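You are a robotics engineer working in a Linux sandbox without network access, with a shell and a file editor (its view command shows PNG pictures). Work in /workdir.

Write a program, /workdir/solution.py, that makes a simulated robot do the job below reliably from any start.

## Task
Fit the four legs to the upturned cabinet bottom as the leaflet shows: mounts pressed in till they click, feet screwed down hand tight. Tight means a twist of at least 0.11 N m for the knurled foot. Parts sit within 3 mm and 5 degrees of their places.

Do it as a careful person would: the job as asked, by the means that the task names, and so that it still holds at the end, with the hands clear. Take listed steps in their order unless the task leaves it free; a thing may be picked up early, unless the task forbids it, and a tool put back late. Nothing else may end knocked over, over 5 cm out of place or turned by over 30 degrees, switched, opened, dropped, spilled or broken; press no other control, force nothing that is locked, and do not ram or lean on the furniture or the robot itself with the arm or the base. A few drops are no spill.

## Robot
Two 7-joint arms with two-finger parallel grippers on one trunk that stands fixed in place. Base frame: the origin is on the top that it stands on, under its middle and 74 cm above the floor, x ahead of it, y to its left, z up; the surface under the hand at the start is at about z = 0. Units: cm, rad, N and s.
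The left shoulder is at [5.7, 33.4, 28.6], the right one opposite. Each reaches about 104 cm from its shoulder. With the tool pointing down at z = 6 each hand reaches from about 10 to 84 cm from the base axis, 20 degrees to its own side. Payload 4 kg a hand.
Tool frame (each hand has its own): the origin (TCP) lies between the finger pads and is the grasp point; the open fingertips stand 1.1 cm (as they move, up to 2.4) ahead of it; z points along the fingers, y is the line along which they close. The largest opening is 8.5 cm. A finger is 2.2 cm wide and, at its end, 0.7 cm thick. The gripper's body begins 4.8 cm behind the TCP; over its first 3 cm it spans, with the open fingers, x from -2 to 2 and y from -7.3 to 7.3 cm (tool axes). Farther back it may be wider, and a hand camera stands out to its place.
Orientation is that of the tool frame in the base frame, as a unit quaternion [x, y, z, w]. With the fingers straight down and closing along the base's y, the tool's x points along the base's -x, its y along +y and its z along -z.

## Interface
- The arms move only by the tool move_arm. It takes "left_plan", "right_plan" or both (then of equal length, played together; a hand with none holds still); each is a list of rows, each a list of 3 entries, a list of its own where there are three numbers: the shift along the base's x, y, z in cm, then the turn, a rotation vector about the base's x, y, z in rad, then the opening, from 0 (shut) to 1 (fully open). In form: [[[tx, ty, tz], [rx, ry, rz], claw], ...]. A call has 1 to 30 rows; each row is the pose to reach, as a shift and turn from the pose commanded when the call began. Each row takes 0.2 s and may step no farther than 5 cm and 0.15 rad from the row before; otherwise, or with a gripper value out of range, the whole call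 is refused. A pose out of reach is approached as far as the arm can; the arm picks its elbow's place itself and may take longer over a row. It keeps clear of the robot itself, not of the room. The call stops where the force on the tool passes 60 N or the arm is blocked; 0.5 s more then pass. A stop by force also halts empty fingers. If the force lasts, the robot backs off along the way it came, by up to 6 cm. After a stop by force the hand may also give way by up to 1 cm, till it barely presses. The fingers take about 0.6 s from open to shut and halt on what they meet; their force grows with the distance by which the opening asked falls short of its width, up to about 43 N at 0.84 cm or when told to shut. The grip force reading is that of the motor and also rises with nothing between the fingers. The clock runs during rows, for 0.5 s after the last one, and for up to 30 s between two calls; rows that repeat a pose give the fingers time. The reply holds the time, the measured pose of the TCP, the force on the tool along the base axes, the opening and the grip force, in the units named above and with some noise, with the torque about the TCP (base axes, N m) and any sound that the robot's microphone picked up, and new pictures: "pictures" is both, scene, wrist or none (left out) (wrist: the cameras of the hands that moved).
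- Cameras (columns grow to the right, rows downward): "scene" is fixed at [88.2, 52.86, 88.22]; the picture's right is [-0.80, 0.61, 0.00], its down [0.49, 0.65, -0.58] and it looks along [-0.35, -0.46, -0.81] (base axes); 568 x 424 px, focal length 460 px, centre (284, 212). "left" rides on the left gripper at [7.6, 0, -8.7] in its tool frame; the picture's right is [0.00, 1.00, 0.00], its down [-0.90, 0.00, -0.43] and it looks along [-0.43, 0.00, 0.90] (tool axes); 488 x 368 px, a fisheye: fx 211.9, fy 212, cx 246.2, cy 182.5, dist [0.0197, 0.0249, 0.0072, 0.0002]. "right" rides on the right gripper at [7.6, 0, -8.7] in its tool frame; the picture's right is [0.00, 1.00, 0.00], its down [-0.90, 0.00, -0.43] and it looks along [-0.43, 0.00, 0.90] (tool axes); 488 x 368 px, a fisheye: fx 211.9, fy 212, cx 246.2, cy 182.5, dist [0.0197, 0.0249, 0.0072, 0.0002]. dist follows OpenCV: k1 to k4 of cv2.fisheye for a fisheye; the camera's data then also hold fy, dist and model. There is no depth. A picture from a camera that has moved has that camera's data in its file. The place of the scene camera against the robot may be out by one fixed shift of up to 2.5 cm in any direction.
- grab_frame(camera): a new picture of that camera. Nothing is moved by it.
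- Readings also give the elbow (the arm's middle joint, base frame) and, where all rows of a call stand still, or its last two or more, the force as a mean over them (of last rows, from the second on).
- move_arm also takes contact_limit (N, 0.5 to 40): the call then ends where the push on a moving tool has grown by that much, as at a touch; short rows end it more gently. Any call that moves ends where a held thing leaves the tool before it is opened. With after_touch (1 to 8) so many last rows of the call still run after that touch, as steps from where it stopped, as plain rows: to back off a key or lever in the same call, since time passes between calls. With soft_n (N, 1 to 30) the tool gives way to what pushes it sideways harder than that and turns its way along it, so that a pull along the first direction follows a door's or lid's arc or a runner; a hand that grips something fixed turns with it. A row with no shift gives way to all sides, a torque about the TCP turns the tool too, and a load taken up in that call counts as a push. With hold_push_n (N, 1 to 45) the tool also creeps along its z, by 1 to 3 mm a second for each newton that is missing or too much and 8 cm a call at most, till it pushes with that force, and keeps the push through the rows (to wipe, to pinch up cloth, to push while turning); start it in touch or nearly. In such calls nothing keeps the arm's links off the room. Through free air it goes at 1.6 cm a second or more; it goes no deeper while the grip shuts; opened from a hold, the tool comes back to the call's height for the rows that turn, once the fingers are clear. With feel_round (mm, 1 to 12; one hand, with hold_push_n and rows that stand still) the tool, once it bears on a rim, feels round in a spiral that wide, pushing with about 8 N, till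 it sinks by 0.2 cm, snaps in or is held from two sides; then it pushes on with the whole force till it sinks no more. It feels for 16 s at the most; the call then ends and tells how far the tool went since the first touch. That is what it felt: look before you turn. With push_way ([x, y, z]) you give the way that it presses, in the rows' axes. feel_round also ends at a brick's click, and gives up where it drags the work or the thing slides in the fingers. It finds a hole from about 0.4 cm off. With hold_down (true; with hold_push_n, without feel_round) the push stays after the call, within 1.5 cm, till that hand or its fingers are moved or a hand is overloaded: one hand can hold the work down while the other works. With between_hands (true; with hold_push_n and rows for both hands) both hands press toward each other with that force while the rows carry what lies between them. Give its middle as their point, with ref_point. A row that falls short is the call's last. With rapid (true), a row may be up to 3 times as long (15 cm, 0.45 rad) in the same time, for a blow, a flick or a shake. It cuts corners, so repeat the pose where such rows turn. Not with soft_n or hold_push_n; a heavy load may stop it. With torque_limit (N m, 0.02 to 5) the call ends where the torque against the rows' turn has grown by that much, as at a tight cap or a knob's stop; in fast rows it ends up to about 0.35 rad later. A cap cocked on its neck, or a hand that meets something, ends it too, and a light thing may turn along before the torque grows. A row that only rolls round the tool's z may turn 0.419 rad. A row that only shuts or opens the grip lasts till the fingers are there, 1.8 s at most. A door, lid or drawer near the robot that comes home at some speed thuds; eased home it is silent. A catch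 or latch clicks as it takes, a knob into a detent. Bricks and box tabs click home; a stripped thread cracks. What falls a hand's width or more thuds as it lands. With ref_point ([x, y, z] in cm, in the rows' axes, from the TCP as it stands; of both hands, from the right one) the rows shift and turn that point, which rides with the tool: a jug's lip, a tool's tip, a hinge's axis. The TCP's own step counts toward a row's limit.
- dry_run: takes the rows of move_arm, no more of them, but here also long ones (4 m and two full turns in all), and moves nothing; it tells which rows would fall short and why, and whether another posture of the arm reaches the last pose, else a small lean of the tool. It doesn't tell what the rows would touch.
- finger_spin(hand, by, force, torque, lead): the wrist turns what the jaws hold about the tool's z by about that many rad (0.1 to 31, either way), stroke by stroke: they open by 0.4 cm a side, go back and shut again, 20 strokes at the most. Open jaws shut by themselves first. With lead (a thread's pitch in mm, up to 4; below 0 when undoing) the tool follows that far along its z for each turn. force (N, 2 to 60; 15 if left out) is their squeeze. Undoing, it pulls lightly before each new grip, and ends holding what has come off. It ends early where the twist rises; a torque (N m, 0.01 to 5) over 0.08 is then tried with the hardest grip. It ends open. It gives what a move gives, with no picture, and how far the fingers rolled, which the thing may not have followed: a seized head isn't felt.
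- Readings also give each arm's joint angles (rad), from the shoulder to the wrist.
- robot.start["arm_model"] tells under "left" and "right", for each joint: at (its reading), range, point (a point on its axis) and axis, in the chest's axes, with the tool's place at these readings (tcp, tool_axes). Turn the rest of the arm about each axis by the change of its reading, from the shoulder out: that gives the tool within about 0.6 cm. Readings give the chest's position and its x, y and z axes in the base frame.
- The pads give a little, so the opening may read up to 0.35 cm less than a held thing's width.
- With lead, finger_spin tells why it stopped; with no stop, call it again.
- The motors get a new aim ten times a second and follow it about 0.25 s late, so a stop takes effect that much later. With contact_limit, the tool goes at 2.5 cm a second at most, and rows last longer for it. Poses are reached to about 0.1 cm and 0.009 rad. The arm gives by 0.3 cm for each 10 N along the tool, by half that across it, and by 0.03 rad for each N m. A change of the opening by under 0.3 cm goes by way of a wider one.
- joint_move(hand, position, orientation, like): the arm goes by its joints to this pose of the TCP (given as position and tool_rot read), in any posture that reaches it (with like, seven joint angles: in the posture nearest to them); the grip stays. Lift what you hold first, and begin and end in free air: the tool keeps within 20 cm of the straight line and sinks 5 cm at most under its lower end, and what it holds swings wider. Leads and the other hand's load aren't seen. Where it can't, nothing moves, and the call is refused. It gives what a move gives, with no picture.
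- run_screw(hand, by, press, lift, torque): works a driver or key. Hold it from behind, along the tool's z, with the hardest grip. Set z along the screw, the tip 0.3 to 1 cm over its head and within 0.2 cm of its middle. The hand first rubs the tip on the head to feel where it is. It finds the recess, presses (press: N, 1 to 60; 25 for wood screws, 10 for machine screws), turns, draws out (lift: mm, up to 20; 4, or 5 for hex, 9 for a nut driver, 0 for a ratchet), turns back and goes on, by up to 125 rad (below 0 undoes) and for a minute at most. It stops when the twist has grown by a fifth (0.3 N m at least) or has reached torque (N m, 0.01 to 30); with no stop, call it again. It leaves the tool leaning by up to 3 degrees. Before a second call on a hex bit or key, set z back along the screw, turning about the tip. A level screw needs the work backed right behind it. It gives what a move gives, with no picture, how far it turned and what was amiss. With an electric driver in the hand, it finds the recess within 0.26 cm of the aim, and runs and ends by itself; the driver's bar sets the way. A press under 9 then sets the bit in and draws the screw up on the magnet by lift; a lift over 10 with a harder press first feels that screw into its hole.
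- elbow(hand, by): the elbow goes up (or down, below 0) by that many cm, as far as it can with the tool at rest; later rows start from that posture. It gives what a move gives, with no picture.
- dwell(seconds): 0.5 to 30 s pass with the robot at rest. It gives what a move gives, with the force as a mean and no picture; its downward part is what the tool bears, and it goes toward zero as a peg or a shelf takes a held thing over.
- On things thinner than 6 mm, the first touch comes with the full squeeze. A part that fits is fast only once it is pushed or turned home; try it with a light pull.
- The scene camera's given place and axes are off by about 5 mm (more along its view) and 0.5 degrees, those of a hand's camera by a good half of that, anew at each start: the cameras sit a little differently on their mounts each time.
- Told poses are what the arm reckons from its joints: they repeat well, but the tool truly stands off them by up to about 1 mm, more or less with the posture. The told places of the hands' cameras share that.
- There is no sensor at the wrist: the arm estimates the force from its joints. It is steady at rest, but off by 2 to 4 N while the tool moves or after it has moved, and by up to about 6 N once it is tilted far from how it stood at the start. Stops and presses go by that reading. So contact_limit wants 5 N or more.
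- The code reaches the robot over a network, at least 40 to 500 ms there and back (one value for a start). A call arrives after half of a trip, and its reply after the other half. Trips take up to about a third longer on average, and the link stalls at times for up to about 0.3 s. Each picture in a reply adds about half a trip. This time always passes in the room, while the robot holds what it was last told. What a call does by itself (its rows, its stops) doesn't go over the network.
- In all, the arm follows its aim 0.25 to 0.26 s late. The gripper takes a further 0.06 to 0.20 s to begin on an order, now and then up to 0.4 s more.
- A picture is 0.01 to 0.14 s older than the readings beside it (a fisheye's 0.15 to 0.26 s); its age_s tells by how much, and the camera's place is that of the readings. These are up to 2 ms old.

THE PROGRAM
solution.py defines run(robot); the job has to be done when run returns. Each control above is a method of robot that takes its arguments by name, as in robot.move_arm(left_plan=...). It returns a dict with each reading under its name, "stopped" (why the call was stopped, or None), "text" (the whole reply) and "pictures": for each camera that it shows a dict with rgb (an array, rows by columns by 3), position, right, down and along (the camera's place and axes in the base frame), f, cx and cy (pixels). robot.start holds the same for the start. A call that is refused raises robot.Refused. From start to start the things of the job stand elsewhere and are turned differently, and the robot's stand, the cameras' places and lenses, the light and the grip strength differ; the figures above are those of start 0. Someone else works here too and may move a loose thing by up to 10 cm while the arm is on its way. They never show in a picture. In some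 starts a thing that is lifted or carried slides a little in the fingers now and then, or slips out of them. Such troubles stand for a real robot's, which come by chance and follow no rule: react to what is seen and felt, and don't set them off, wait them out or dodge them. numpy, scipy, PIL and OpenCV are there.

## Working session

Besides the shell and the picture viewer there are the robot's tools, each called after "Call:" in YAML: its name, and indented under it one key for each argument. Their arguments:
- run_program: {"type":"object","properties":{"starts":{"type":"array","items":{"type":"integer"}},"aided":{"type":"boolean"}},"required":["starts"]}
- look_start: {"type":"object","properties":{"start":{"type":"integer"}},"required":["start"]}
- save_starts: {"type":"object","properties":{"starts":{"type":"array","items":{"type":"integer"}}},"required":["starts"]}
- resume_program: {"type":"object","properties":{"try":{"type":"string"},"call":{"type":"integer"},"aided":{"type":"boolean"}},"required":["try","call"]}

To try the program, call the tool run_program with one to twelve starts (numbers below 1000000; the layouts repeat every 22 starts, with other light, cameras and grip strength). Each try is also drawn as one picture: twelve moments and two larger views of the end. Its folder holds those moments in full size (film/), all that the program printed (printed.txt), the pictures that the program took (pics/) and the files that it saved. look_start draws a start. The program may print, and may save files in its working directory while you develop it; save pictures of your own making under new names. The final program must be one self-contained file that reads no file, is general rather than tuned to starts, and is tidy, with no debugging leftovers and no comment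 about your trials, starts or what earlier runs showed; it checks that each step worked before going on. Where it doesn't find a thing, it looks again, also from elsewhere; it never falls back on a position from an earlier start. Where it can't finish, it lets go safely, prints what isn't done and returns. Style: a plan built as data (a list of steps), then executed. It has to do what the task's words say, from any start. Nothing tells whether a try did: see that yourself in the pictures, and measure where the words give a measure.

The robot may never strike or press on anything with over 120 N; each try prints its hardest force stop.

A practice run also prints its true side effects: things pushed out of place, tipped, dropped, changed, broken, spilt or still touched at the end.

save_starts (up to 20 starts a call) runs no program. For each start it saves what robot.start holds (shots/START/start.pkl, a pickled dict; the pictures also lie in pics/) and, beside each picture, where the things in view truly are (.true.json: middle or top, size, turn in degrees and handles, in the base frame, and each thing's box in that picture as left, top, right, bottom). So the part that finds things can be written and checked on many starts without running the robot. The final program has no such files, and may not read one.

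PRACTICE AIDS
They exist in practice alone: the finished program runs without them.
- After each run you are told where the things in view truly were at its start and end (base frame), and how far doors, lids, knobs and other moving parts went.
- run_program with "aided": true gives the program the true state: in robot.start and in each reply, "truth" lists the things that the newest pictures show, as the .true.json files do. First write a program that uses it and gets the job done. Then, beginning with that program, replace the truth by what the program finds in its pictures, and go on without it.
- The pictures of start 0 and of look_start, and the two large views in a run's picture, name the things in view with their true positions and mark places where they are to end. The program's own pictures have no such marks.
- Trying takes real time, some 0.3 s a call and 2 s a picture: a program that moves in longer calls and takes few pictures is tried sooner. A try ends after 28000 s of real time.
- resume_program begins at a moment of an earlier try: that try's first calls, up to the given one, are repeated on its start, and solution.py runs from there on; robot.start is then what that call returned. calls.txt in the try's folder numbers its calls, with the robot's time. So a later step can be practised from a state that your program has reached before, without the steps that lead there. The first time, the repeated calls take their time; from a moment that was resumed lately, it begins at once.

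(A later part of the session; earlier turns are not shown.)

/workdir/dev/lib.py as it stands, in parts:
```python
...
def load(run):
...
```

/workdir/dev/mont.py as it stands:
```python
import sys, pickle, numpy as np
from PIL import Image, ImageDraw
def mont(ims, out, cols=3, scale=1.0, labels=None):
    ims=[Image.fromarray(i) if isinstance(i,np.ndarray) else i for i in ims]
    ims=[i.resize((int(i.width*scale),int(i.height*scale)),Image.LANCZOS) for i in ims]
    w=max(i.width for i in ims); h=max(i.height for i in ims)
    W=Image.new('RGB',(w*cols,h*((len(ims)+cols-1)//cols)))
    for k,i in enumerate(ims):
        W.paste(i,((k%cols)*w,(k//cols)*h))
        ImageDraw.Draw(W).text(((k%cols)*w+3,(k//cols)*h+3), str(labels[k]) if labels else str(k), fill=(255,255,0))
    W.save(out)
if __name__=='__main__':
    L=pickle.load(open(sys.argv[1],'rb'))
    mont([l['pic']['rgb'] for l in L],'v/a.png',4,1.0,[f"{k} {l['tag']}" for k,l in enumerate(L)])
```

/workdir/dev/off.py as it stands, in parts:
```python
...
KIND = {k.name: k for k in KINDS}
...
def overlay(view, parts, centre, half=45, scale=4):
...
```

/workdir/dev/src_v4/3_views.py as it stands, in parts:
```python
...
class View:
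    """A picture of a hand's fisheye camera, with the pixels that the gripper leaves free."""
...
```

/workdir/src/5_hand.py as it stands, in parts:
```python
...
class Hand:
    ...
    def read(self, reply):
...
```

```bash
cd /workdir && echo 232; grep -n -B7 -A8 -m1 "does not sit" runs/028_start232/log.txt | sed 's/ \+/ /g' | cut -c1-200; echo 112; grep -B14 -A4 -m1 "no clear way" runs/028_start112/log.txt | sed 's/ \+/ /g' | cut -c1-230; echo 302; grep -B5 -m1 "slipped" runs/028_start302/log.txt | sed 's/ \+/ /g' | cut -c1-200
```

```text
232
84- 450.0 #231 PICK right 0 direct leg [53.1 1.13 6.88] yaw 47.5 tilt 0.0 | err [ 0. 0.13 -0.12] yaw 2.5 tilt 0.0
85- 455.4 #234 move_arm {'contact_limit': 10} [53.03, 1.16, 10.26] F [-1.2, 2.4, 0.6] Mz 0.18 op 4.92 []
86- 459.6 #236 move_arm {'contact_limit': 20} [53.1, 1.17, 14.31] F [-1.4, 1.3, -0.1] Mz -0.01 op 3.33 []
87- 459.6 #236 picked lean 0 turn -2.0 op 3.33 load [ 0. -0. 3.35] pitch 0 q [0.209, 0.984, -0.969, 1.196, 0.785, 1.333, -0.026]
88- 459.6 #237 CARRY leg [[53.1, 1.2, 6.7], [49.9, -7.8, 6.7], [49.9, -7.8, 5.7]]
89- 463.6 #239 v50 load moved 0.12 [-0. 1. 0.] op 3.33 q 0.49 leg [49.82 -7.86 9.89] yaw 0.4 tilt 0.4 | err [-0.08 -0.06 -0.01] yaw 2.4 tilt 0.4
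90- 463.6 #239 CARRY leg [[49.8, -7.9, 5.7], [49.8, -7.8, 8.4], [55.8, -19.9, 8.4]]
91: 468.1 #241 TROUBLE the leg does not sit well in the hand q 0.05 v51
92- 468.1 #241 RECOVER
93- 472.3 #243 move_arm {'contact_limit': 20} [55.92, -19.85, 18.99] F [-0.3, 1.6, -1.3] Mz 0.08 op 3.33 []
94- 472.3 #243 PUT_DOWN
95- 472.3 #244 CARRY leg [[55.8, -19.9, 11.4], [53.1, 1.1, 11.4], [53.1, 1.1, 6.7]]
96- 477.5 #246 v52 load moved 0.11 [ 0. -0. -2.] op 3.33 q 0.61 leg [52.99 1. 10.86] yaw 43.1 tilt 0.4 | err [-0.01 -0.1 -0.14] yaw 1.1 tilt -0.6
97- 482.2 #248 move_arm {'contact_limit': 7} [53.1, 1.27, 10.32] F [-2.4, 0.9, 0.4] Mz 0.08 op 3.33 []
98- 487.2 #251 SURVEY
99- 493.2 #254 panel q 0.76 [53.2 -6.9 2.7] 0.0
112
 349.9 #203 PRESSED leg proud 0.13 None
 354.6 #207 INPLACE True q 0.80 off [-0.02 -0.01 -0.03] leg [62.22 9.26 7.43] yaw 89.7 tilt 0.4 | err [ 0.02 0.16 -0.07] yaw -0.3 tilt 0.4
 359.5 #209 PICK left 2 via stand leg [28.48 31.9 1.49] yaw -100.0 tilt 90.5 | err [ 0.08 0.1 -0.11] yaw -0.0 tilt 0.5
 364.2 #212 move_arm {'contact_limit': 10} [26.83, 32.21, 2.96] F [4.0, -0.6, 0.7] Mz 0.09 op 4.88 []
 368.1 #214 move_arm {'contact_limit': 20} [26.82, 32.2, 6.96] F [2.1, 0.0, -4.6] Mz 0.01 op 3.33 []
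 368.1 #214 picked lean 11 turn 3.0 op 3.33 load [ 1.96 -0. 0.94] pitch 102 q [0.143, 0.414, 0.171, 2.409, -0.155, 0.531, 0.34]
 368.1 #214 PUT_DOWN
 368.1 #215 CARRY leg [[28.5, 31.8, 3.9], [28.5, 31.8, 7.7], [54.8, 31.8, 7.7], [53.1, -9.9, 7.8], [53.1, -9.9, 6.8]]
 378.9 #218 v46 load moved 0.21 [-0. -0. -4.] op 3.33 q 0.90 leg [53.2 -9.68 8.58] yaw 179.7 tilt 90.0 | err [0.1 0.12 0.08] yaw -2.3 tilt 1.0
 383.1 #220 move_arm {'contact_limit': 7} [53.09, -8.41, 5.68] F [2.4, 2.5, 1.7] Mz 0.1 op 3.33 []
 387.0 #224 dry ['left : row 1, 2 (row 1: joint 6 at its end ; short by 2.2 cm and 0.0 rad; another posture of the arm reaches the last pose)'] q [0.778, 1.07, -0.082, 0.7, 0.216, 1.525, 0.723]
 387.0 #225 dry ['left : row 1, 2 (row 1: joint 6 at its end ; short by 2.2 cm and 0.0 rad; another posture of the arm reaches the last pose)'] q [0.778, 1.07, -0.082, 0.7, 0.216, 1.525, 0.723]
 387.0 #226 dry ['left : row 1, 2, 7, 8 (row 1: joint 6 at its end ; short by 2.2 cm and 0.0 rad; another posture of the arm reaches the last pose)'] q [0.778, 1.07, -0.082, 0.7, 0.216, 1.525, 0.723]
 387.0 #227 dry ['left : row 1, 2 (row 1: joint 6 at its end ; short by 2.2 cm and 0.0 rad; another posture of the arm reaches the last pose)'] q [0.778, 1.07, -0.082, 0.7, 0.216, 1.525, 0.723]
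 387.0 #227 TROUBLE the left hand has no clear way q 0.90 v46
 387.0 #227 RECOVER
 390.1 #228 move_arm {'contact_limit': 20} [52.97, -10.43, 17.3] F [1.3, 0.9, -2.7] Mz 0.16 op 5.0 []
 390.1 #228 SURVEY
 390.1 #229 dry ['left : row 1, 2 (row 1: joint 4, 6 at its end ; short by 4.2 cm and 0.0 rad; another posture of the arm reaches the last pose)'] q [0.796, 1.075, -0.08, 0.531, 0.215, 1.688, 0.742]
302
 347.8 #210 move_arm {'contact_limit': 10} [37.19, 35.38, 8.62] F [-1.7, 0.7, 0.9] Mz 0.09 op 4.92 []
 351.5 #212 move_arm {'contact_limit': 20} [37.17, 35.37, 12.64] F [0.4, 1.4, -0.2] Mz -0.05 op 3.31 []
 351.5 #212 picked lean 0 turn 2.8 op 3.31 load [-0. -0. 3.35] pitch 0 q [-0.312, 0.314, -0.281, 2.199, 0.14, 0.637, 0.295]
 351.5 #213 CARRY leg [[37.2, 35.4, 5.1], [37.2, 35.4, 5.7], [53.1, 35.4, 5.7], [50.8, 5.2, 5.7]]
 354.0 #214 move_arm {} [48.23, 35.36, 13.23] F [0.9, 2.7, -1.1] Mz -0.05 op 0.0 ['stopped in row 9 (left hand): the held thing left the tool; the commanded pose is now the measured one']
 354.0 #214 TROUBLE the leg slipped out of the left hand q 0.74 v45
```

```bash
cd /workdir && for r in 11 229; do echo "== $r"; grep -B3 -m1 "leg slipped" runs/028_start$r/log.txt | sed 's/ \+/ /g' | cut -c1-160; sed -n '/leg slipped/,$p' runs/028_start$r/log.txt | grep -E " st leg" | head -2 | sed 's/ \+/ /g' | cut -c1-100; done; for r in 11 22 232; do echo "== $r"; grep -B7 -m1 NOCARRY runs/028_start$r/log.txt | sed 's/ \+/ /g' | cut -c1-250; done; echo == 237; grep -B5 -A7 "246.1 #141 *move_arm" runs/028_start237/log.txt | sed 's/ \+/ /g' | cut -c1-330
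cat > dev/v1.py <<'E'
exec(open('/workdir/dev/off.py').read())
run, idx = sys.argv[1], [int(a) for a in sys.argv[2:]]
L = pickle.load(open(run + '/views.pkl', 'rb')); ims = []
for i in idx:
    l = L[i]; pic = dict(l['pic']); pic['rgb'] = cv2.imdecode(pic['rgb'], -1)
    v = View(pic, l['tool'], round(l['width'], 1), l['mounting']); v.rgb = pic['rgb']
    parts = [(KIND[l['load'][0]], v.tool @ l['load'][1])] if l['load'] else []
    ims.append(np.vstack([overlay(v, p, v.tool[:3, 3] + 2 * v.tool[:3, 2], 70, 3) for p in ([], parts)]))
cv2.imwrite('/workdir/v/o.png', np.hstack(ims)[..., ::-1])
E
python dev/v1.py runs/028_start232 50 51 52
```

```text
== 11
 479.2 #265 picked lean 0 turn 3.2 op 3.29 load [-0. -0. 3.35] pitch 0 q [-0.709, 0.96, -0.976, 1.349, 0.799, 1.243, -0.374]
 479.2 #266 CARRY leg [[59.8, 46.1, 4.9], [59.8, 46.1, 5.7], [49.9, 3.7, 5.7]]
 481.9 #267 move_arm {} [56.96, 33.84, 13.29] F [0.7, -1.1, -0.1] Mz 0.05 op 0.0 ['stopped in row 10 (left hand): the held thing left the tool; the commanded po
 481.9 #267 TROUBLE the leg slipped out of the left hand q 0.79 v55
 567.8 #324 st leg [59.03 42.42 5.11] yaw 16.4 tilt 0.2 | err [ 0.03 -0.08 -0.09] yaw -0.6 tilt 0.2 
1603.6 #726 st leg [62.31 10.71 7.34] yaw 78.6 tilt 169.7 | err [ 0.11 -3.49 -0.16] yaw -8.4 tilt 16
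== 229
 441.9 #215 picked lean 0 turn 2.7 op 3.31 load [ 0. -0. 3.35] pitch 0 q [-0.159, 0.478, -0.054, 1.894, 0.03, 0.763, 0.499]
 441.9 #216 CARRY leg [[47.2, 37.7, 4.9], [47.2, 37.7, 5.7], [53.9, 1.2, 5.7]]
 445.9 #217 move_arm {} [50.99, 16.37, 13.23] F [1.4, 0.1, 0.2] Mz -0.01 op 0.0 ['stopped in row 15 (left hand): the held thing left the tool; the commanded pos
 445.9 #217 TROUBLE the leg slipped out of the left hand q 0.84 v45
 543.5 #274 st leg [70.31 38.5 5.04] yaw 38.2 tilt 0.5 | err [ 0.01 0.1 -0.16] yaw -0.8 tilt 0.5 q 0
 543.5 #274 st leg [49.52 24.89 4.96] yaw 51.3 tilt 0.1 | err [ 0.02 0.09 -0.24] yaw -1.7 tilt 0.1 q
== 11
 285.0 #159 move_arm {'contact_limit': 8} [43.68, 14.2, 5.86] F [0.4, 0.4, 0.4] Mz -0.1 op 4.03 ['heard: snap', "stopped in row 11 (right hand): the force on the tool changed by as much as was asked; the commanded pose now lies on the row's line, as 
 285.0 #159 PRESSED mount proud 0.00 True
 302.8 #166 PICK left 0 direct leg [69.76 33.49 5.11] yaw 96.8 tilt 0.2 | err [ 0.06 -0.11 -0.09] yaw -2.2 tilt 0.2
 308.0 #169 move_arm {'contact_limit': 10} [69.85, 33.73, 8.45] F [0.1, -1.3, 0.7] Mz 0.15 op 4.92 []
 312.1 #171 move_arm {'contact_limit': 20} [69.87, 33.66, 12.48] F [0.1, -0.6, -1.4] Mz 0.03 op 3.31 []
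 312.1 #171 picked lean 8 turn 4.0 op 3.31 load [ 0.28 -0. 3.33] pitch 8 q [-0.291, 1.131, -0.798, 0.768, 0.592, 1.491, -1.126]
 312.1 #172 dry ['left : row 8, 9, 10, 11, 12, 13, 14, 15, 16, 17 (row 8: joint 7 at its end ; short by 0.7 cm and 0.524 rad; another posture of the arm reaches the las'] q [-0.291, 1.131, -0.798, 0.768, 0.592, 1.491, -1.126]
 312.1 #172 NOCARRY left [-0.291, 1.131, -0.798, 0.768, 0.592, 1.491, -1.126]
== 22
 322.4 #160 move_arm {'contact_limit': 8} [43.79, 14.28, 6.28] F [-1.2, -0.5, 2.0] Mz -0.05 op 4.03 ['heard: snap', "stopped in row 10 (right hand): the force on the tool changed by as much as was asked; the commanded pose now lies on the row's line,
 322.4 #160 PRESSED mount proud 0.19 True
 338.8 #167 PICK left 0 direct leg [68.64 23.75 5.05] yaw 91.9 tilt 0.3 | err [ 0.04 0.05 -0.15] yaw -0.1 tilt 0.3
 344.5 #170 move_arm {'contact_limit': 10} [68.77, 23.85, 8.36] F [-0.4, -0.7, 2.0] Mz 0.12 op 4.91 []
 349.0 #172 move_arm {'contact_limit': 20} [68.8, 23.89, 12.4] F [-0.4, 0.5, 0.0] Mz -0.19 op 3.28 []
 349.0 #172 picked lean 8 turn 4.0 op 3.28 load [ 0.28 -0. 3.33] pitch 8 q [0.244, 1.025, 0.443, 0.831, -0.475, 1.454, -0.723]
 349.0 #173 dry ['left : row 8, 9, 10, 11, 12, 13, 14, 15, 16, 17 (row 8: joint 7 at its end ; short by 0.4 cm and 0.541 rad; another posture of the arm reaches the las'] q [0.244, 1.025, 0.443, 0.831, -0.475, 1.454, -0.723]
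 349.0 #173 NOCARRY left [0.244, 1.025, 0.443, 0.831, -0.475, 1.454, -0.723]
== 232
 366.4 #193 move_arm {'contact_limit': 8} [43.75, 4.21, 5.96] F [-1.2, 2.4, 0.1] Mz -0.02 op 4.03 ['heard: snap', "stopped in row 10 (right hand): the force on the tool changed by as much as was asked; the commanded pose now lies on the row's line, a
 366.4 #193 PRESSED mount proud 0.04 True
 383.7 #200 PICK left 0 direct leg [69.33 16.49 5.08] yaw 10.2 tilt 0.4 | err [ 0.03 0.09 -0.12] yaw 1.2 tilt 0.4
 389.1 #203 move_arm {'contact_limit': 10} [69.36, 16.95, 8.33] F [1.2, 2.4, -0.1] Mz 0.16 op 4.92 []
 393.3 #205 move_arm {'contact_limit': 20} [69.41, 17.0, 12.3] F [1.0, 3.0, -0.2] Mz 0.02 op 3.29 []
 393.3 #205 picked lean 24 turn 4.6 op 3.29 load [ 0.81 -0. 3.18] pitch 24 q [0.232, 1.012, 0.464, 0.955, -0.826, 1.381, -1.218]
 393.3 #206 dry ['left : row 9, 10, 11, 15, 16, 17, 18, 19, 20 (row 9: joint 7 at its end ; short by 0.4 cm and 0.716 rad; another posture of the arm reaches the last p'] q [0.232, 1.012, 0.464, 0.955, -0.826, 1.381, -1.218]
 393.3 #206 NOCARRY left [0.232, 1.012, 0.464, 0.955, -0.826, 1.381, -1.218]
== 237
 228.6 #133 v32 load moved 0.06 [ 0. -0. -0.] op 4.03 q 0.91 mount [44.63 -2.13 7.59] yaw 89.7 tilt 0.7 | err [-0.17 -0.03 -0.11] yaw -0.3 tilt -0.3
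 228.6 #133 CARRY mount [[44.6, -2.1, 5.6], [32.2, -13.3, 5.6], [32.2, -13.3, 5.5]]
 232.4 #135 v33 load moved 0.04 [ 0. 0. -0.] op 4.03 q 0.77 mount [ 32.13 -13.3 7.5 ] yaw 89.6 tilt 0.8 | err [-0.17 -0.1 0. ] yaw -0.4 tilt -0.2
 232.4 #135 v33 base q 0.77 (array([ 38.25, -13.29, 2.54]), 88.8)
 238.9 #140 move_arm {'contact_limit': 8} [38.27, -13.24, 6.48] F [1.4, -1.7, 1.2] Mz 0.17 op 4.0 ['heard: snap', "stopped in row 6 (right hand): the force on the tool changed by as much as was asked; the commanded pose now lies on the row's line, as far along as the tool got"]
 246.1 #141 move_arm {'hold_push_n': 10, 'feel_round': 3, 'push_way': [0, 0, -1]} [38.22, -13.38, 6.49] F [0.5, -3.0, 1.4] Mz -0.13 op 4.03 ['the right tool went since the first touch: [-0.03, -0.13, -0.02]', 'heard: pop', 'stopped in row 3 (right hand): it sank and bears again, or is held from two sides; the commanded pose is n
 247.9 #142 move_arm {'contact_limit': 15} [38.26, -13.45, 6.47] F [1.9, -3.5, 1.4] Mz 0.03 op 4.03 ['heard: snap', "stopped in row 6 (right hand): the force on the tool changed by as much as was asked; the commanded pose now lies on the row's line, as far along as the tool got"]
 247.9 #142 PRESSED mount proud 0.81 True
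 255.3 #147 PICK right 3 direct mount [ 57.97 -43.06 2.74] yaw 123.9 tilt 0.3 | err [-0.13 0.04 -0.16] yaw -0.1 tilt 0.3
 260.1 #150 move_arm {'contact_limit': 10} [57.98, -43.1, 5.08] F [0.7, -1.4, 1.8] Mz 0.06 op 5.6 []
 264.1 #152 move_arm {'contact_limit': 20} [57.95, -43.11, 9.08] F [-0.4, -0.8, 0.0] Mz -0.2 op 4.03 []
 264.1 #152 picked lean 1 turn -2.6 op 4.03 load [-0. -0. 2.37] pitch 0 q [-0.297, 0.752, -0.164, 1.497, 0.131, 0.906, 0.684]
 264.1 #153 CARRY mount [[57.9, -43.1, 4.7], [57.9, -43.1, 5.7], [44.6, -2.1, 5.7]]
```

View /workdir/v/o.png

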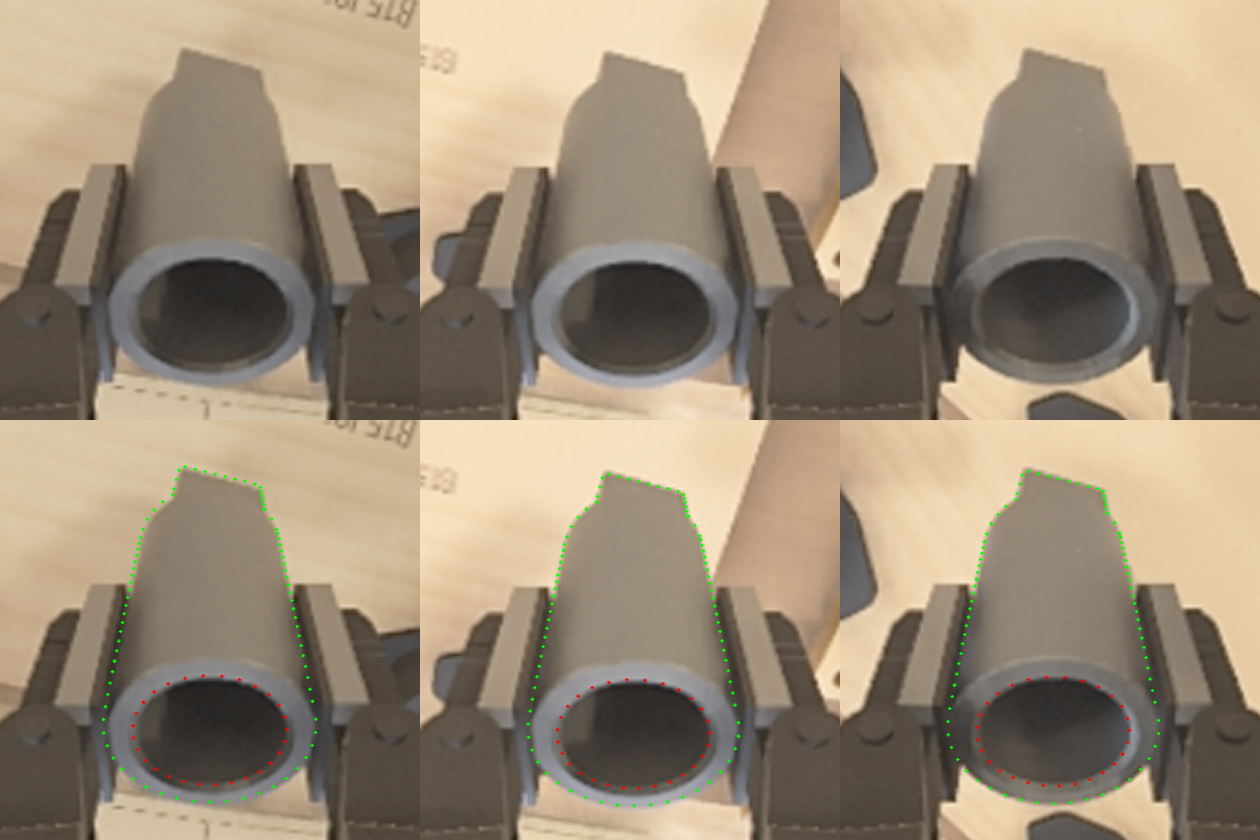

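View /workdir/runs/028_start302/film.png

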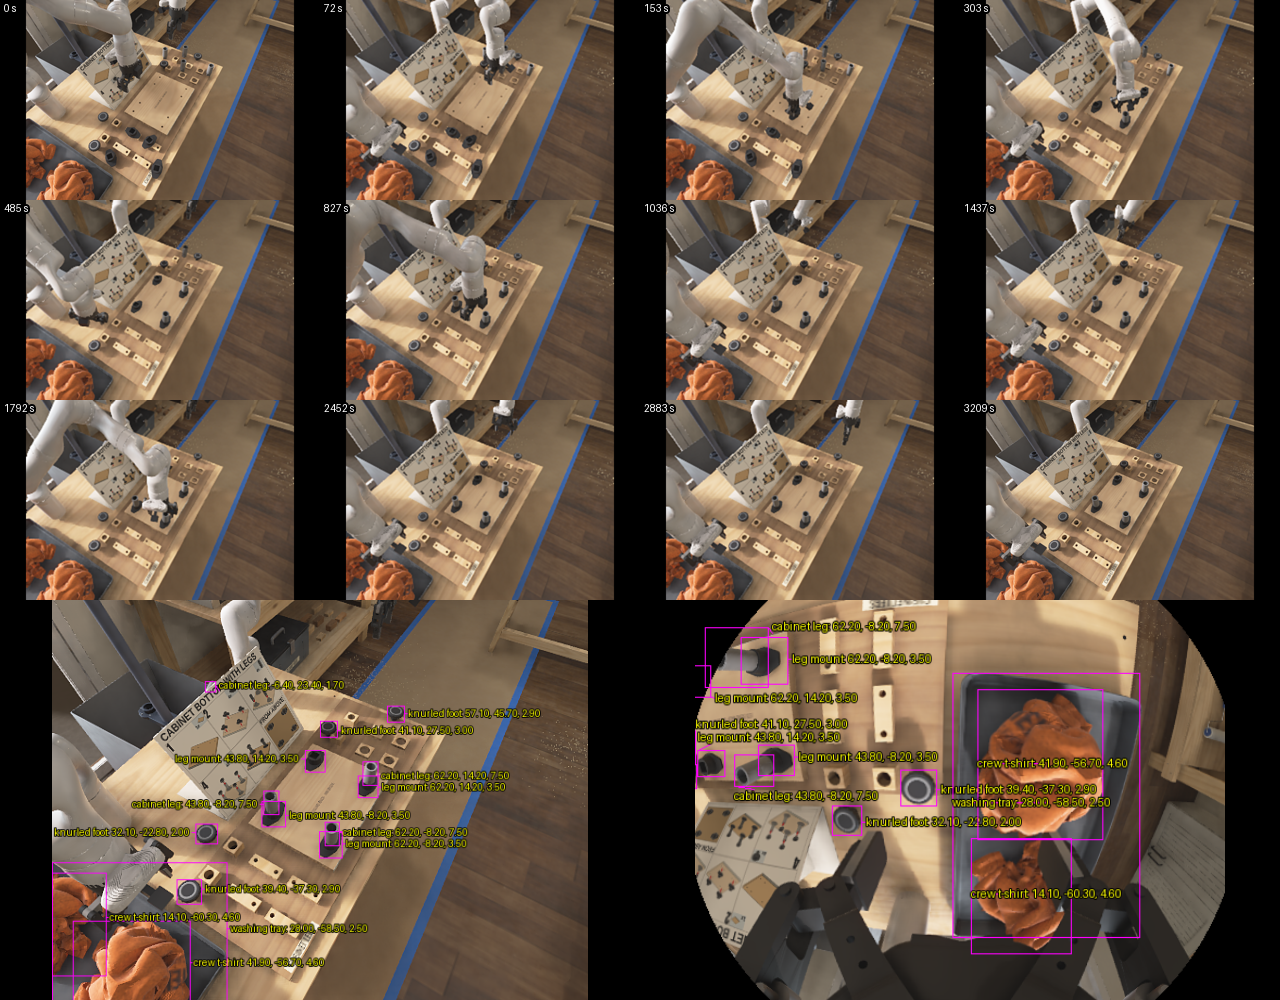

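```bash
cd /workdir; cp -r src dev/src_v5; wc -l src/*; cat src/1_geometry.py src/2_things.py
```

```text
  165 src/1_geometry.py
  166 src/2_things.py
  154 src/3_views.py
  187 src/4_parts.py
  153 src/5_hand.py
  232 src/6_bench.py
  448 src/7_job.py
 1505 total
import contextlib
import functools
import itertools
import math
import re
from dataclasses import dataclass, replace

import cv2
import numpy as np
from scipy import ndimage
from scipy.linalg import block_diag
from scipy.optimize import least_squares
from scipy.spatial.transform import Rotation

# ---------------------------------------------------------------- geometry (cm, rad; poses are 4 x 4)

UP = np.array([0.0, 0.0, 1.0])
DOWN = np.diag([-1.0, 1.0, -1.0])


def rot(vector):
    return Rotation.from_rotvec(vector).as_matrix()


def rot_z(angle):
    return rot([0, 0, angle])


def rotvec(matrix):
    return Rotation.from_matrix(matrix).as_rotvec()


def pose(position=(0, 0, 0), axes=None):
    result = np.eye(4)
    result[:3, 3] = position
    if axes is not None:
        result[:3, :3] = axes
    return result


def apply(frame, points):
    return np.asarray(points, float) @ frame[:3, :3].T + frame[:3, 3]


def shifted(frame, by):
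    return pose(frame[:3, 3] + by, frame[:3, :3])


def nudged(frame, step):
    """The frame shifted by step[:3] and turned by step[3:], both in its own axes."""
    return frame @ pose(step[:3], rot(step[3:6]))


def backed(tool, by):
    return tool @ pose(-by * UP)


def rolled(frame, angle):
    return frame @ pose(axes=rot_z(angle))


def unit(vectors):
    return vectors / (np.linalg.norm(vectors, axis=-1, keepdims=True) + 1e-12)


def angle_between(a, b):
    return math.acos(np.clip(unit(a) @ unit(b), -1, 1))


def heading(frame):
    return math.atan2(frame[1, 0], frame[0, 0])


def tilt(frame):
    return angle_between(frame[:3, 2], UP)


def distance(a, b):
    return float(np.linalg.norm(a[:3, 3] - b[:3, 3]))


def level_distance(a, b):
    return float(np.linalg.norm(a[:2, 3] - b[:2, 3]))


def matched(frame, like):
    """The frame turned about its own z so that its x lies as near as it can to that of the other."""
    x = like[:3, 0] @ frame[:3, :3]
    return rolled(frame, math.atan2(x[1], x[0]))


def wrap(angle, period=2 * math.pi):
    return (angle + period / 2) % period - period / 2


def circle(radius, corners=32):
    angles = np.arange(corners) * 2 * math.pi / corners
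    return radius * np.stack([np.cos(angles), np.sin(angles)], 1)


def rectangle(length, width, x=0.0, y=0.0):
    return np.array([[1, 1], [-1, 1], [-1, -1], [1, -1]]) * [length / 2, width / 2] + [x, y]


def lifted(flat, z):
    flat = np.asarray(flat, float)
    return np.concatenate([flat, np.full(flat.shape[:-1] + (1,), float(z))], -1)


def along_outline(polygon, spacing):
    """Evenly spread points on a counter-clockwise polygon, and the outward normal at each."""
    sides = np.roll(polygon, -1, 0) - polygon
    ends = np.cumsum(np.linalg.norm(sides, axis=1))
    count = 4 * math.ceil(ends[-1] / spacing / 4)
    way = (np.arange(count) + 0.5) * ends[-1] / count
    side = np.searchsorted(ends, way)
    direction = unit(sides[side])
    points = polygon[side] + sides[side] - direction * (ends[side] - way)[:, None]
    return points, direction[:, ::-1] * [1, -1]


class Prism:
    """A convex counter-clockwise polygon, drawn out from one height to another."""

    def __init__(self, polygon, bottom, top):
        self.polygon, self.bottom, self.top = np.asarray(polygon, float), bottom, top
        walls = unit(np.roll(self.polygon, -1, 0) - self.polygon)[:, ::-1] * [1, -1]
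        self.normals = np.vstack([lifted(walls, 0), UP, -UP])
        self.offsets = np.append((walls * self.polygon).sum(1), [top, -bottom])
        self.corners = np.vstack([lifted(self.polygon, bottom), lifted(self.polygon, top)])

    def gap(self, points):
        """How far the points lie outside (below 0: inside)."""
        return (points @ self.normals.T - self.offsets).max(-1)

    def crossed(self, eye, rays):
        slope = rays @ self.normals.T
        reach = (self.offsets - self.normals @ eye) / np.where(np.abs(slope) < 1e-9, 1e-9, slope)
        return np.where(slope < -1e-9, reach, 0).max(1) < np.where(slope < -1e-9, np.inf, reach).min(1)

    def skin(self, spacing):
        ring = np.vstack([along_outline(self.polygon, spacing)[0], self.polygon[::1 + len(self.polygon) // 9]])
        levels = np.linspace(self.bottom, self.top, math.ceil((self.top - self.bottom) / spacing) + 1)
        core = (ring + self.polygon.mean(0)) / 2
        return np.vstack([lifted(ring, z) for z in levels] + [lifted(core, self.bottom), lifted(core, self.top)])

    def edges(self, spacing):
        """Rows of: a point on an edge, the edge's direction, the normals of its two faces."""
        rows = []
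        for z, cap in ((self.bottom, -UP), (self.top, UP)):
            points, normals = along_outline(self.polygon, spacing)
            for point, normal in zip(lifted(points, z), lifted(normals, 0)):
                rows.append([point, np.cross(UP, normal), normal, cap])
        count = max(1, round((self.top - self.bottom) / spacing))
        walls = self.normals[:-2]
        for z in self.bottom + (np.arange(count) + 0.5) * (self.top - self.bottom) / count:
            for point, before, after in zip(lifted(self.polygon, z), np.roll(walls, 1, 0), walls):
                rows.append([point, UP, before, after])
        return np.array(rows)


def box(x0, x1, y0, y1, z0, z1):
    return Prism(rectangle(abs(x1 - x0), abs(y1 - y0), (x0 + x1) / 2, (y0 + y1) / 2), z0, z1)


# ---------------------------------------------------------------- the things and the hand

BOARD_TOP, PANEL_TOP = 0.9, 2.7
PANEL_OUTLINE = rectangle(27.0, 34.4)
LEAFLET_BASE = rectangle(19.3, 42.0)
STATIONS = [(9.2, -11.2), (9.2, 11.2), (-9.2, -11.2), (-9.2, 11.2)]
PEG_SPAN = 3.2
PANEL_HOLES = np.array([[x, y + side * PEG_SPAN, 0] for x, y in STATIONS for side in (-1, 1)])

# Round the panel's middle: the bench and the job board with its holders, and room kept for the tray beside them.
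BOARD = ([box(-80, 80, -100, 100, -20, 0), box(-16.5, 17.5, -44, 44, 0, BOARD_TOP)]
         + [Prism(rectangle(3.8, 3.8, x, y), 0, 3.7) for x, y in ((-12.5, -34.5), (-12.5, -25), (-8, 24), (-8, 33.5))]
         + [Prism(rectangle(8.8, 2.4, x, y), 0, 2.3) for x in (-2.1, 9.7) for y in (-34.5, -25)]
         + [Prism(rectangle(4.8, 4.8, x, y), 0, 2.3) for x in (2, 10.3) for y in (24, 33.5)])
TRAY = [box(-60, 6, -90, -47, 0, 5.2), box(-55, 3, -90, -49.5, 0, 11), box(-55, 3, -90, -52, 0, 15.5)]
ARM_POSTS = [Prism(circle(6.0, 12) + [6, y], 0, 30) for y in (-33, 33)]
LEAFLET = Prism([(9.8, 0), (-3.5, 26.9), (-9.8, 0)], -21.1, 21.1)
LEAFLET_AXES = pose(axes=rot([math.pi / 2, 0, 0]))


def mirrored(quarter):
    """The polygon whose first quadrant has these corners."""
    half = np.vstack([quarter, np.array(quarter)[::-1] * [-1, 1]])
    return np.vstack([half, -half])


@dataclass(eq=False)
class Kind:
    """A kind of part, in its own axes: z up as fitted, origin at its middle."""
    name: str
    prisms: list        # its solid
    marks: list         # outlines on its top face, +1 if brighter outside and -1 if brighter inside
    darkness: float     # how far brightness helps colour in telling it from the wood
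    symmetry: int       # how many turns about z leave it the same (0: all)
    rests: tuple        # the leans about x at which it comes to rest
    tips: tuple         # leans about x and y from which it tips upright when let go
    handles: list       # where the pads may take it: width, heights on its axis, directions in degrees, cost
    seat: float         # height of its middle, when put in, above the middle of what takes it
    entry: float        # how deep it goes in

    def __post_init__(self):
        top = max(prism.top for prism in self.prisms)
        self.corners = np.vstack([prism.corners for prism in self.prisms])
        self.edges = np.vstack([prism.edges(0.3) for prism in self.prisms])
        self.skin = np.vstack([prism.skin(1.0) for prism in self.prisms])
        rows = []
        for polygon, sign in self.marks:
            points, normals = along_outline(polygon, 0.3)
            rows += [[point, np.cross(UP, normal), sign * normal] for point, normal in zip(lifted(points, top), lifted(normals, 0))]
        self.mark_edges = np.array(rows)

    def silhouette(self, eye):
        """Rows of point, direction and outward normal on the outline as seen from the eye."""
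        sight = self.edges[:, 0] - eye
        rim = (self.edges[:, 2] * sight).sum(1) * (self.edges[:, 3] * sight).sum(1) < 0
        edges, sight = self.edges[rim], sight[rim]
        outward = unit(np.cross(edges[:, 1], sight))
        outward *= np.sign((outward * (edges[:, 2] + edges[:, 3])).sum(1))[:, None]
        free = np.abs((unit(sight) * edges[:, 1]).sum(1)) < 0.95
        for prism in self.prisms:
            free &= ~prism.crossed(eye, sight + 0.02 * outward) & ~prism.crossed(eye, sight + 0.15 * outward)
        return np.stack([edges[:, 0], edges[:, 1], outward], 1)[free]

    def height(self, axes):
        """How high its middle lies over what it rests on, when it is turned so."""
        return -(self.corners @ axes[2]).min()

    def seen_marks(self, eye):
        return self.mark_edges[unit(eye - self.mark_edges[:, 0])[:, 2] > 0.3]

    def turns(self):
        count = self.symmetry or 12
        return [pose(axes=rot_z(2 * math.pi * k / count)) for k in range(count)]


THREAD_PITCH, THREAD_LENGTH = 0.4, 1.6
FOOT_WIDTH, FOOT_RIM = 5.3, 1.3

MOUNT = Kind(
    'mount',
    [Prism(circle(2.0), -0.3, 1.95), Prism(mirrored([(4.27, 0.74), (3.98, 1.22), (1.12, 2.48)]), -0.74, -0.3),
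     Prism(circle(0.4, 8) + [PEG_SPAN, 0], -1.95, -0.74), Prism(circle(0.4, 8) - [PEG_SPAN, 0], -1.95, -0.74)],
    marks=[(rectangle(2.35, 2.35), 1)], darkness=0.4, symmetry=2, seat=0.75, entry=1.2,
    rests=(0, 0.52, 1.79, math.pi), tips=((0.75, 0), (0, 0.9)),
    handles=[(4.0, (1.1, 1.35, 1.6, 2.0), range(0, 360, 15), 0), (4.96, (-0.5,), (0, 180), 1.0)])
LEG = Kind(
    'leg',
    [Prism(circle(1.69), -1.95, 4.25), Prism(rectangle(2.2, 2.2), -4.22, -1.95)],
    marks=[(circle(1.22), 1)], darkness=0.0, symmetry=4, seat=3.95, entry=2.25,
    rests=(0, math.pi / 2, math.pi), tips=(),
    handles=[(3.3, (2.0, 0.5, -1.0), range(15, 360, 30), 0), (3.4, (2.0, 0.5, -1.0), range(0, 360, 30), 0.4)])
FOOT = Kind(
    'foot',
    [Prism(circle(2.7), 0.78, 1.87), Prism(circle(2.1), 1.87, 2.0), Prism(circle(1.1, 16), -1.9, 0.78)],
    marks=[(circle(2.11), -1), (circle(1.59), 1)], darkness=0.4, symmetry=0, seat=5.25, entry=1.0,
    rests=(0, 1.05, math.pi), tips=(),
    handles=[(FOOT_WIDTH, (FOOT_RIM, 1.7), range(0, 360, 15), 0), (2.2, (-0.7, -1.2), range(0, 360, 15), 0.6)])
KINDS = (MOUNT, LEG, FOOT)

FULL_OPENING = 8.5


def fingertip_lead(width):
    """How far the fingertips stand ahead of the TCP at this opening."""
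    return math.sqrt(5.715 ** 2 - (width / 2 - 0.55) ** 2) - 3.255


def gripper_solids(width):
    half, tip = width / 2, fingertip_lead(width)
    solids = [box(-2, 2, -3.8, 3.8, -9, -4.8)]
    for side in (-1, 1):
        solids += [box(-1.1, 1.1, side * half, side * (half + 0.75), tip - 1.8, tip),
                   box(-1.1, 1.1, side * half, side * (half + 1.5), tip - 3.8, tip - 1.8),
                   box(-1.95, 1.95, side * (half - 0.3), side * (half + 3.0), tip - 6.5, tip - 3.6),
                   box(-1.95, 1.95, side * min(half - 0.3, 1.6), side * max(half + 3.0, 6.4), -9, tip - 5.5)]
    return solids


@functools.lru_cache(maxsize=None)
def hand_points(width):
    """Points all over the fingers, the gripper, its camera and the wrist, in the tool's axes."""
    bulky = [Prism(circle(4.4, 12), -14, -7.5), Prism(circle(5.2, 12), -36, -14), box(3, 10.5, -3, 3, -14.5, -7)]
    return np.vstack([solid.skin(0.9) for solid in gripper_solids(width)] + [solid.skin(1.8) for solid in bulky])


@dataclass(eq=False)
class Hold:
    """A part between the pads."""
    kind: Kind
    frame: np.ndarray   # the part's pose in the tool's axes
    width: float
    pitch: float = 0.0  # of the tool off the part's axis
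    cost: float = 0.0

    def tool_at(self, frame):
        """The tool's pose when the part has this one."""
        return frame @ np.linalg.inv(self.frame)


def hold_at(kind, width, axes, height, depth=1.0):
    """The hold with the pads at this height on the part's axis, and the fingertips depth past it."""
    tool = pose(height * UP - (fingertip_lead(width) - depth) * axes[:, 2], axes)
    return Hold(kind, np.linalg.inv(tool), width, angle_between(axes[:, 2], -UP))


@functools.lru_cache(maxsize=None)
def holds(kind):
    """All the ways to hold a part in which only the pads touch it."""
    result = []
    pitches = np.radians([0, 8, 16, 24, 35, 45, 55, 65, 75, 85, 95, 102, 110, 120, 135, 150, 165, 180])
    for width, heights, directions, cost in kind.handles:
        fingers = hand_points(round(width + 0.6, 1))
        fingers = fingers[np.linalg.norm(fingers, axis=1) < 9]
        for pitch, turn in itertools.product(np.append(pitches, -pitches[1:-1]), np.radians(directions)):
            axes = rot_z(turn) @ DOWN @ rot([0, pitch, 0])
            across_pegs = 0.15 * abs(math.cos(turn)) if kind is MOUNT else 0
            for (rank, height), depth in itertools.product(enumerate(heights), (1.0, 0.5)):
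                hold = hold_at(kind, width, axes, height, depth)
                points = apply(hold.tool_at(pose()), fingers)
                if min(prism.gap(points).min() for prism in kind.prisms) > 0.2:
                    tenon_hidden = max(0, hold.frame[0, 2]) if kind is LEG else 0
                    hold.cost = cost + abs(pitch) + across_pegs + tenon_hidden + 0.2 * rank + 1.0 - depth
                    result.append(hold)
    return result
```

```bash
cd /workdir; cat src/3_views.py
```

```text
# ---------------------------------------------------------------- pictures

WOOD_TINT = 0.35


class View:
    """A picture of a hand's fisheye camera, with the pixels that the gripper leaves free."""

    def __init__(self, picture, tool, width, mounting):
        u, _, vt = np.linalg.svd(np.stack([picture['right'], picture['down'], picture['along']], 1))
        self.told = pose(picture['position'], u @ vt)
        self.tool = tool
        self.focal = np.array([picture['f'], picture['fy']])
        self.middle = np.array([picture['cx'], picture['cy']])
        self.lens = np.array(picture['dist'], float)
        self.mount(mounting)

        rgb = np.asarray(picture['rgb'], np.float32)
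        rows, columns = np.indices(rgb.shape[:2])
        free = (np.hypot(columns - self.middle[0], rows - self.middle[1]) < 1.1 * self.focal[0]).astype(np.uint8)
        for solid in gripper_solids(width):
            pixels = self.project(apply(tool, solid.skin(1.0)))
            cv2.fillConvexPoly(free, cv2.convexHull(np.round(pixels).astype(np.int32)), 0)
        self.free = cv2.erode(free, np.ones((5, 5), np.uint8), borderValue=0).astype(np.float32)

        # Most of any picture is wood, whose red-to-blue ratio lies a fixed step above that of the grey parts.
        rgb = cv2.GaussianBlur(rgb, (0, 0), 0.6)
        soft = np.log(cv2.GaussianBlur(rgb, (0, 0), 0.8) + 6)
        ratio = soft[..., 0] - soft[..., 2]
        neutral = np.median(ratio[self.free > 0]) - WOOD_TINT
        self.light = rgb.mean(2)
        self.warmth = rgb[..., 0] * math.exp(-neutral / 2) - rgb[..., 2] * math.exp(neutral / 2)
        self.tint = (ratio - neutral) / WOOD_TINT
        glare = 0.4 * np.log(self.light / np.median(self.light[self.free > 0]) + 1e-3).clip(-0.6, 1)
        glare += ((self.light - 175) / 100).clip(0, 1)
        self.grey = np.clip(np.minimum(1.8 - 2.8 * (self.tint + glare), 3.5 + 2 * self.tint), 0, 1)
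        self.soft_grey = cv2.GaussianBlur(self.grey, (0, 0), 1.5)

    def mount(self, mounting):
        self.frame = nudged(self.told, mounting)
        self.eye = self.frame[:3, 3]

    def project(self, points):
        local = (np.asarray(points) - self.eye) @ self.frame[:3, :3]
        radius = np.hypot(local[..., 0], local[..., 1]) + 1e-9
        angle = np.minimum(np.arctan2(radius, local[..., 2]), 1.6)
        bent = angle * np.polyval(np.append(self.lens[::-1], 1), angle ** 2)
        return local[..., :2] * (bent / radius)[..., None] * self.focal + self.middle

    def index(self, pixels):
        whole = np.clip(np.round(pixels).astype(int), 0, np.array(self.free.shape[::-1]) - 1)
        return whole[..., 1], whole[..., 0]

    def sample(self, image, pixels):
        return ndimage.map_coordinates(image, [pixels[..., 1], pixels[..., 0]], order=1, mode='constant')

    def at(self, image, points):
        """The image at these points of the room, and whether the camera has them in sight."""
        pixels = self.project(points)
        return self.sample(image, pixels), self.sample(self.free, pixels) > 0.99

    def across(self, frame, rows):
        """Pixels of the edge points in rows, and the unit step across each edge in the picture."""
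        pixels = self.project(apply(frame, rows[:, 0]))
        along = unit(self.project(apply(frame, rows[:, 0] + 0.01 * rows[:, 1])) - pixels)
        normal = along[:, ::-1] * [1, -1]
        outward = self.project(apply(frame, rows[:, 0] + 0.01 * rows[:, 2])) - pixels
        return pixels, normal * np.sign((normal * outward).sum(1))[:, None]


def find_hole(view, guess, reach):
    """The middle of the dark hole within reach of the guess, on the guess's level; None if there is none."""
    steps = np.arange(-1.1 - reach, 1.101 + reach, 0.05)
    grid = lifted(np.stack(np.meshgrid(steps, steps, indexing='ij'), -1), 0) + guess
    light, seen = view.at(view.light, grid)
    smooth = np.where(seen, ndimage.gaussian_filter(light, 4), np.inf)
    smooth[np.linalg.norm(grid - guess, axis=-1) > reach] = np.inf
    middle = grid.reshape(-1, 3)[np.argmin(smooth)]
    for _ in range(2):
        radius = np.linalg.norm(grid - middle, axis=-1)
        if not seen[radius < 1.1].all():
            return None
        ring = light[(radius > 0.85) & (radius < 1.1)]
        wood = np.median(ring)
        weight = np.clip((0.82 - light / wood) / 0.15, 0, 1) * (radius < 0.85)
        if np.percentile(ring, 5) < 0.75 * wood or not 0.35 < weight.sum() * 0.05 ** 2 < 1.4:
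            return None
        middle = np.tensordot(weight, grid, 2) / weight.sum()
    return middle


def find_outline(views, image, outline, near, reach, yaws):
    """The level pose near a point at which image(view) best rises into the outline, and how well (0 to 1)."""
    cell = 0.3
    steps = np.arange(-reach - 24, reach + 24, cell)
    grid = lifted(np.stack(np.meshgrid(steps, steps, indexing='ij'), -1), 0) + near
    slopes, count = np.zeros(grid.shape[:2] + (2,)), 0
    for view in views:
        level, seen = view.at(image(view), grid)
        seen = ndimage.binary_erosion(seen, iterations=3)[..., None]
        slope = np.stack([ndimage.gaussian_filter(level, 1.3, order=order) for order in ((1, 0), (0, 1))], -1)
        slopes, count = slopes + seen * slope / (np.linalg.norm(slope, axis=-1, keepdims=True) + 0.02), count + seen
    slopes = (slopes / np.maximum(count, 1)).astype(np.float32)
    points, normals = along_outline(outline, 1.0)
    best = (None, -1)
    for yaw in np.radians(yaws):
        turn = rot_z(yaw)[:2, :2]
        kernel = np.zeros((161, 161, 2), np.float32)
        kernel[tuple(np.round(points @ turn.T / cell).astype(int).T + 80)] = -normals @ turn.T / len(points)
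        match = sum(cv2.filter2D(slopes[..., k], -1, kernel[..., k], borderType=cv2.BORDER_CONSTANT) for k in (0, 1))
        match[np.abs(grid - near).max(-1) > reach] = -1
        if match.max() > best[1]:
            best = (pose(grid.reshape(-1, 3)[match.argmax()], rot_z(yaw)), match.max())
    return best


def find_panel(views):
    return find_outline(views, lambda view: np.log(view.light + 10), PANEL_OUTLINE,
                        np.array([52, 0, PANEL_TOP]), 24, np.arange(-90, 90, 1.5))


def find_leaflet(views, panel):
    """It stands between the panel and the robot, and is paler than the wood."""
    return find_outline(views, lambda view: -np.minimum(view.tint, 1.2), LEAFLET_BASE,
                        np.array([panel[0, 3] - 36, panel[1, 3], 0]), 11, np.arange(-30, 30, 1.0))


def fit_holes(views, panel, mounting):
    """Fit the panel's pose and the camera's mounting to the holes. Also gives how many were seen."""
    stiffness = [0.1, 0.1, 0.5, 30, 30, 1] + [1.5] * 3 + [80] * 3
    sights = []
    for reach in (1.3, 0.5):
        for view in views:
            view.mount(mounting)
        found = [(view, hole, find_hole(view, apply(panel, hole), reach)) for view in views for hole in PANEL_HOLES]
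        sights = [(view, hole, view.project(middle)) for view, hole, middle in found if middle is not None]
        if len(sights) < 2:
            break

        def misses(step):
            for view in views:
                view.mount(mounting + step[6:])
            frame = nudged(panel, step)
            errors = [view.project(apply(frame, hole)) - pixel for view, hole, pixel in sights]
            return np.concatenate(errors + [step * stiffness])

        step = least_squares(misses, np.zeros(12), loss='soft_l1', f_scale=0.4, x_scale='jac').x
        panel, mounting = nudged(panel, step), mounting + step[6:]
    for view in views:
        view.mount(mounting)
    errors = [np.linalg.norm(view.project(apply(panel, hole)) - pixel) for view, hole, pixel in sights]
    return panel, mounting, sum(error < 1.5 for error in errors)
```

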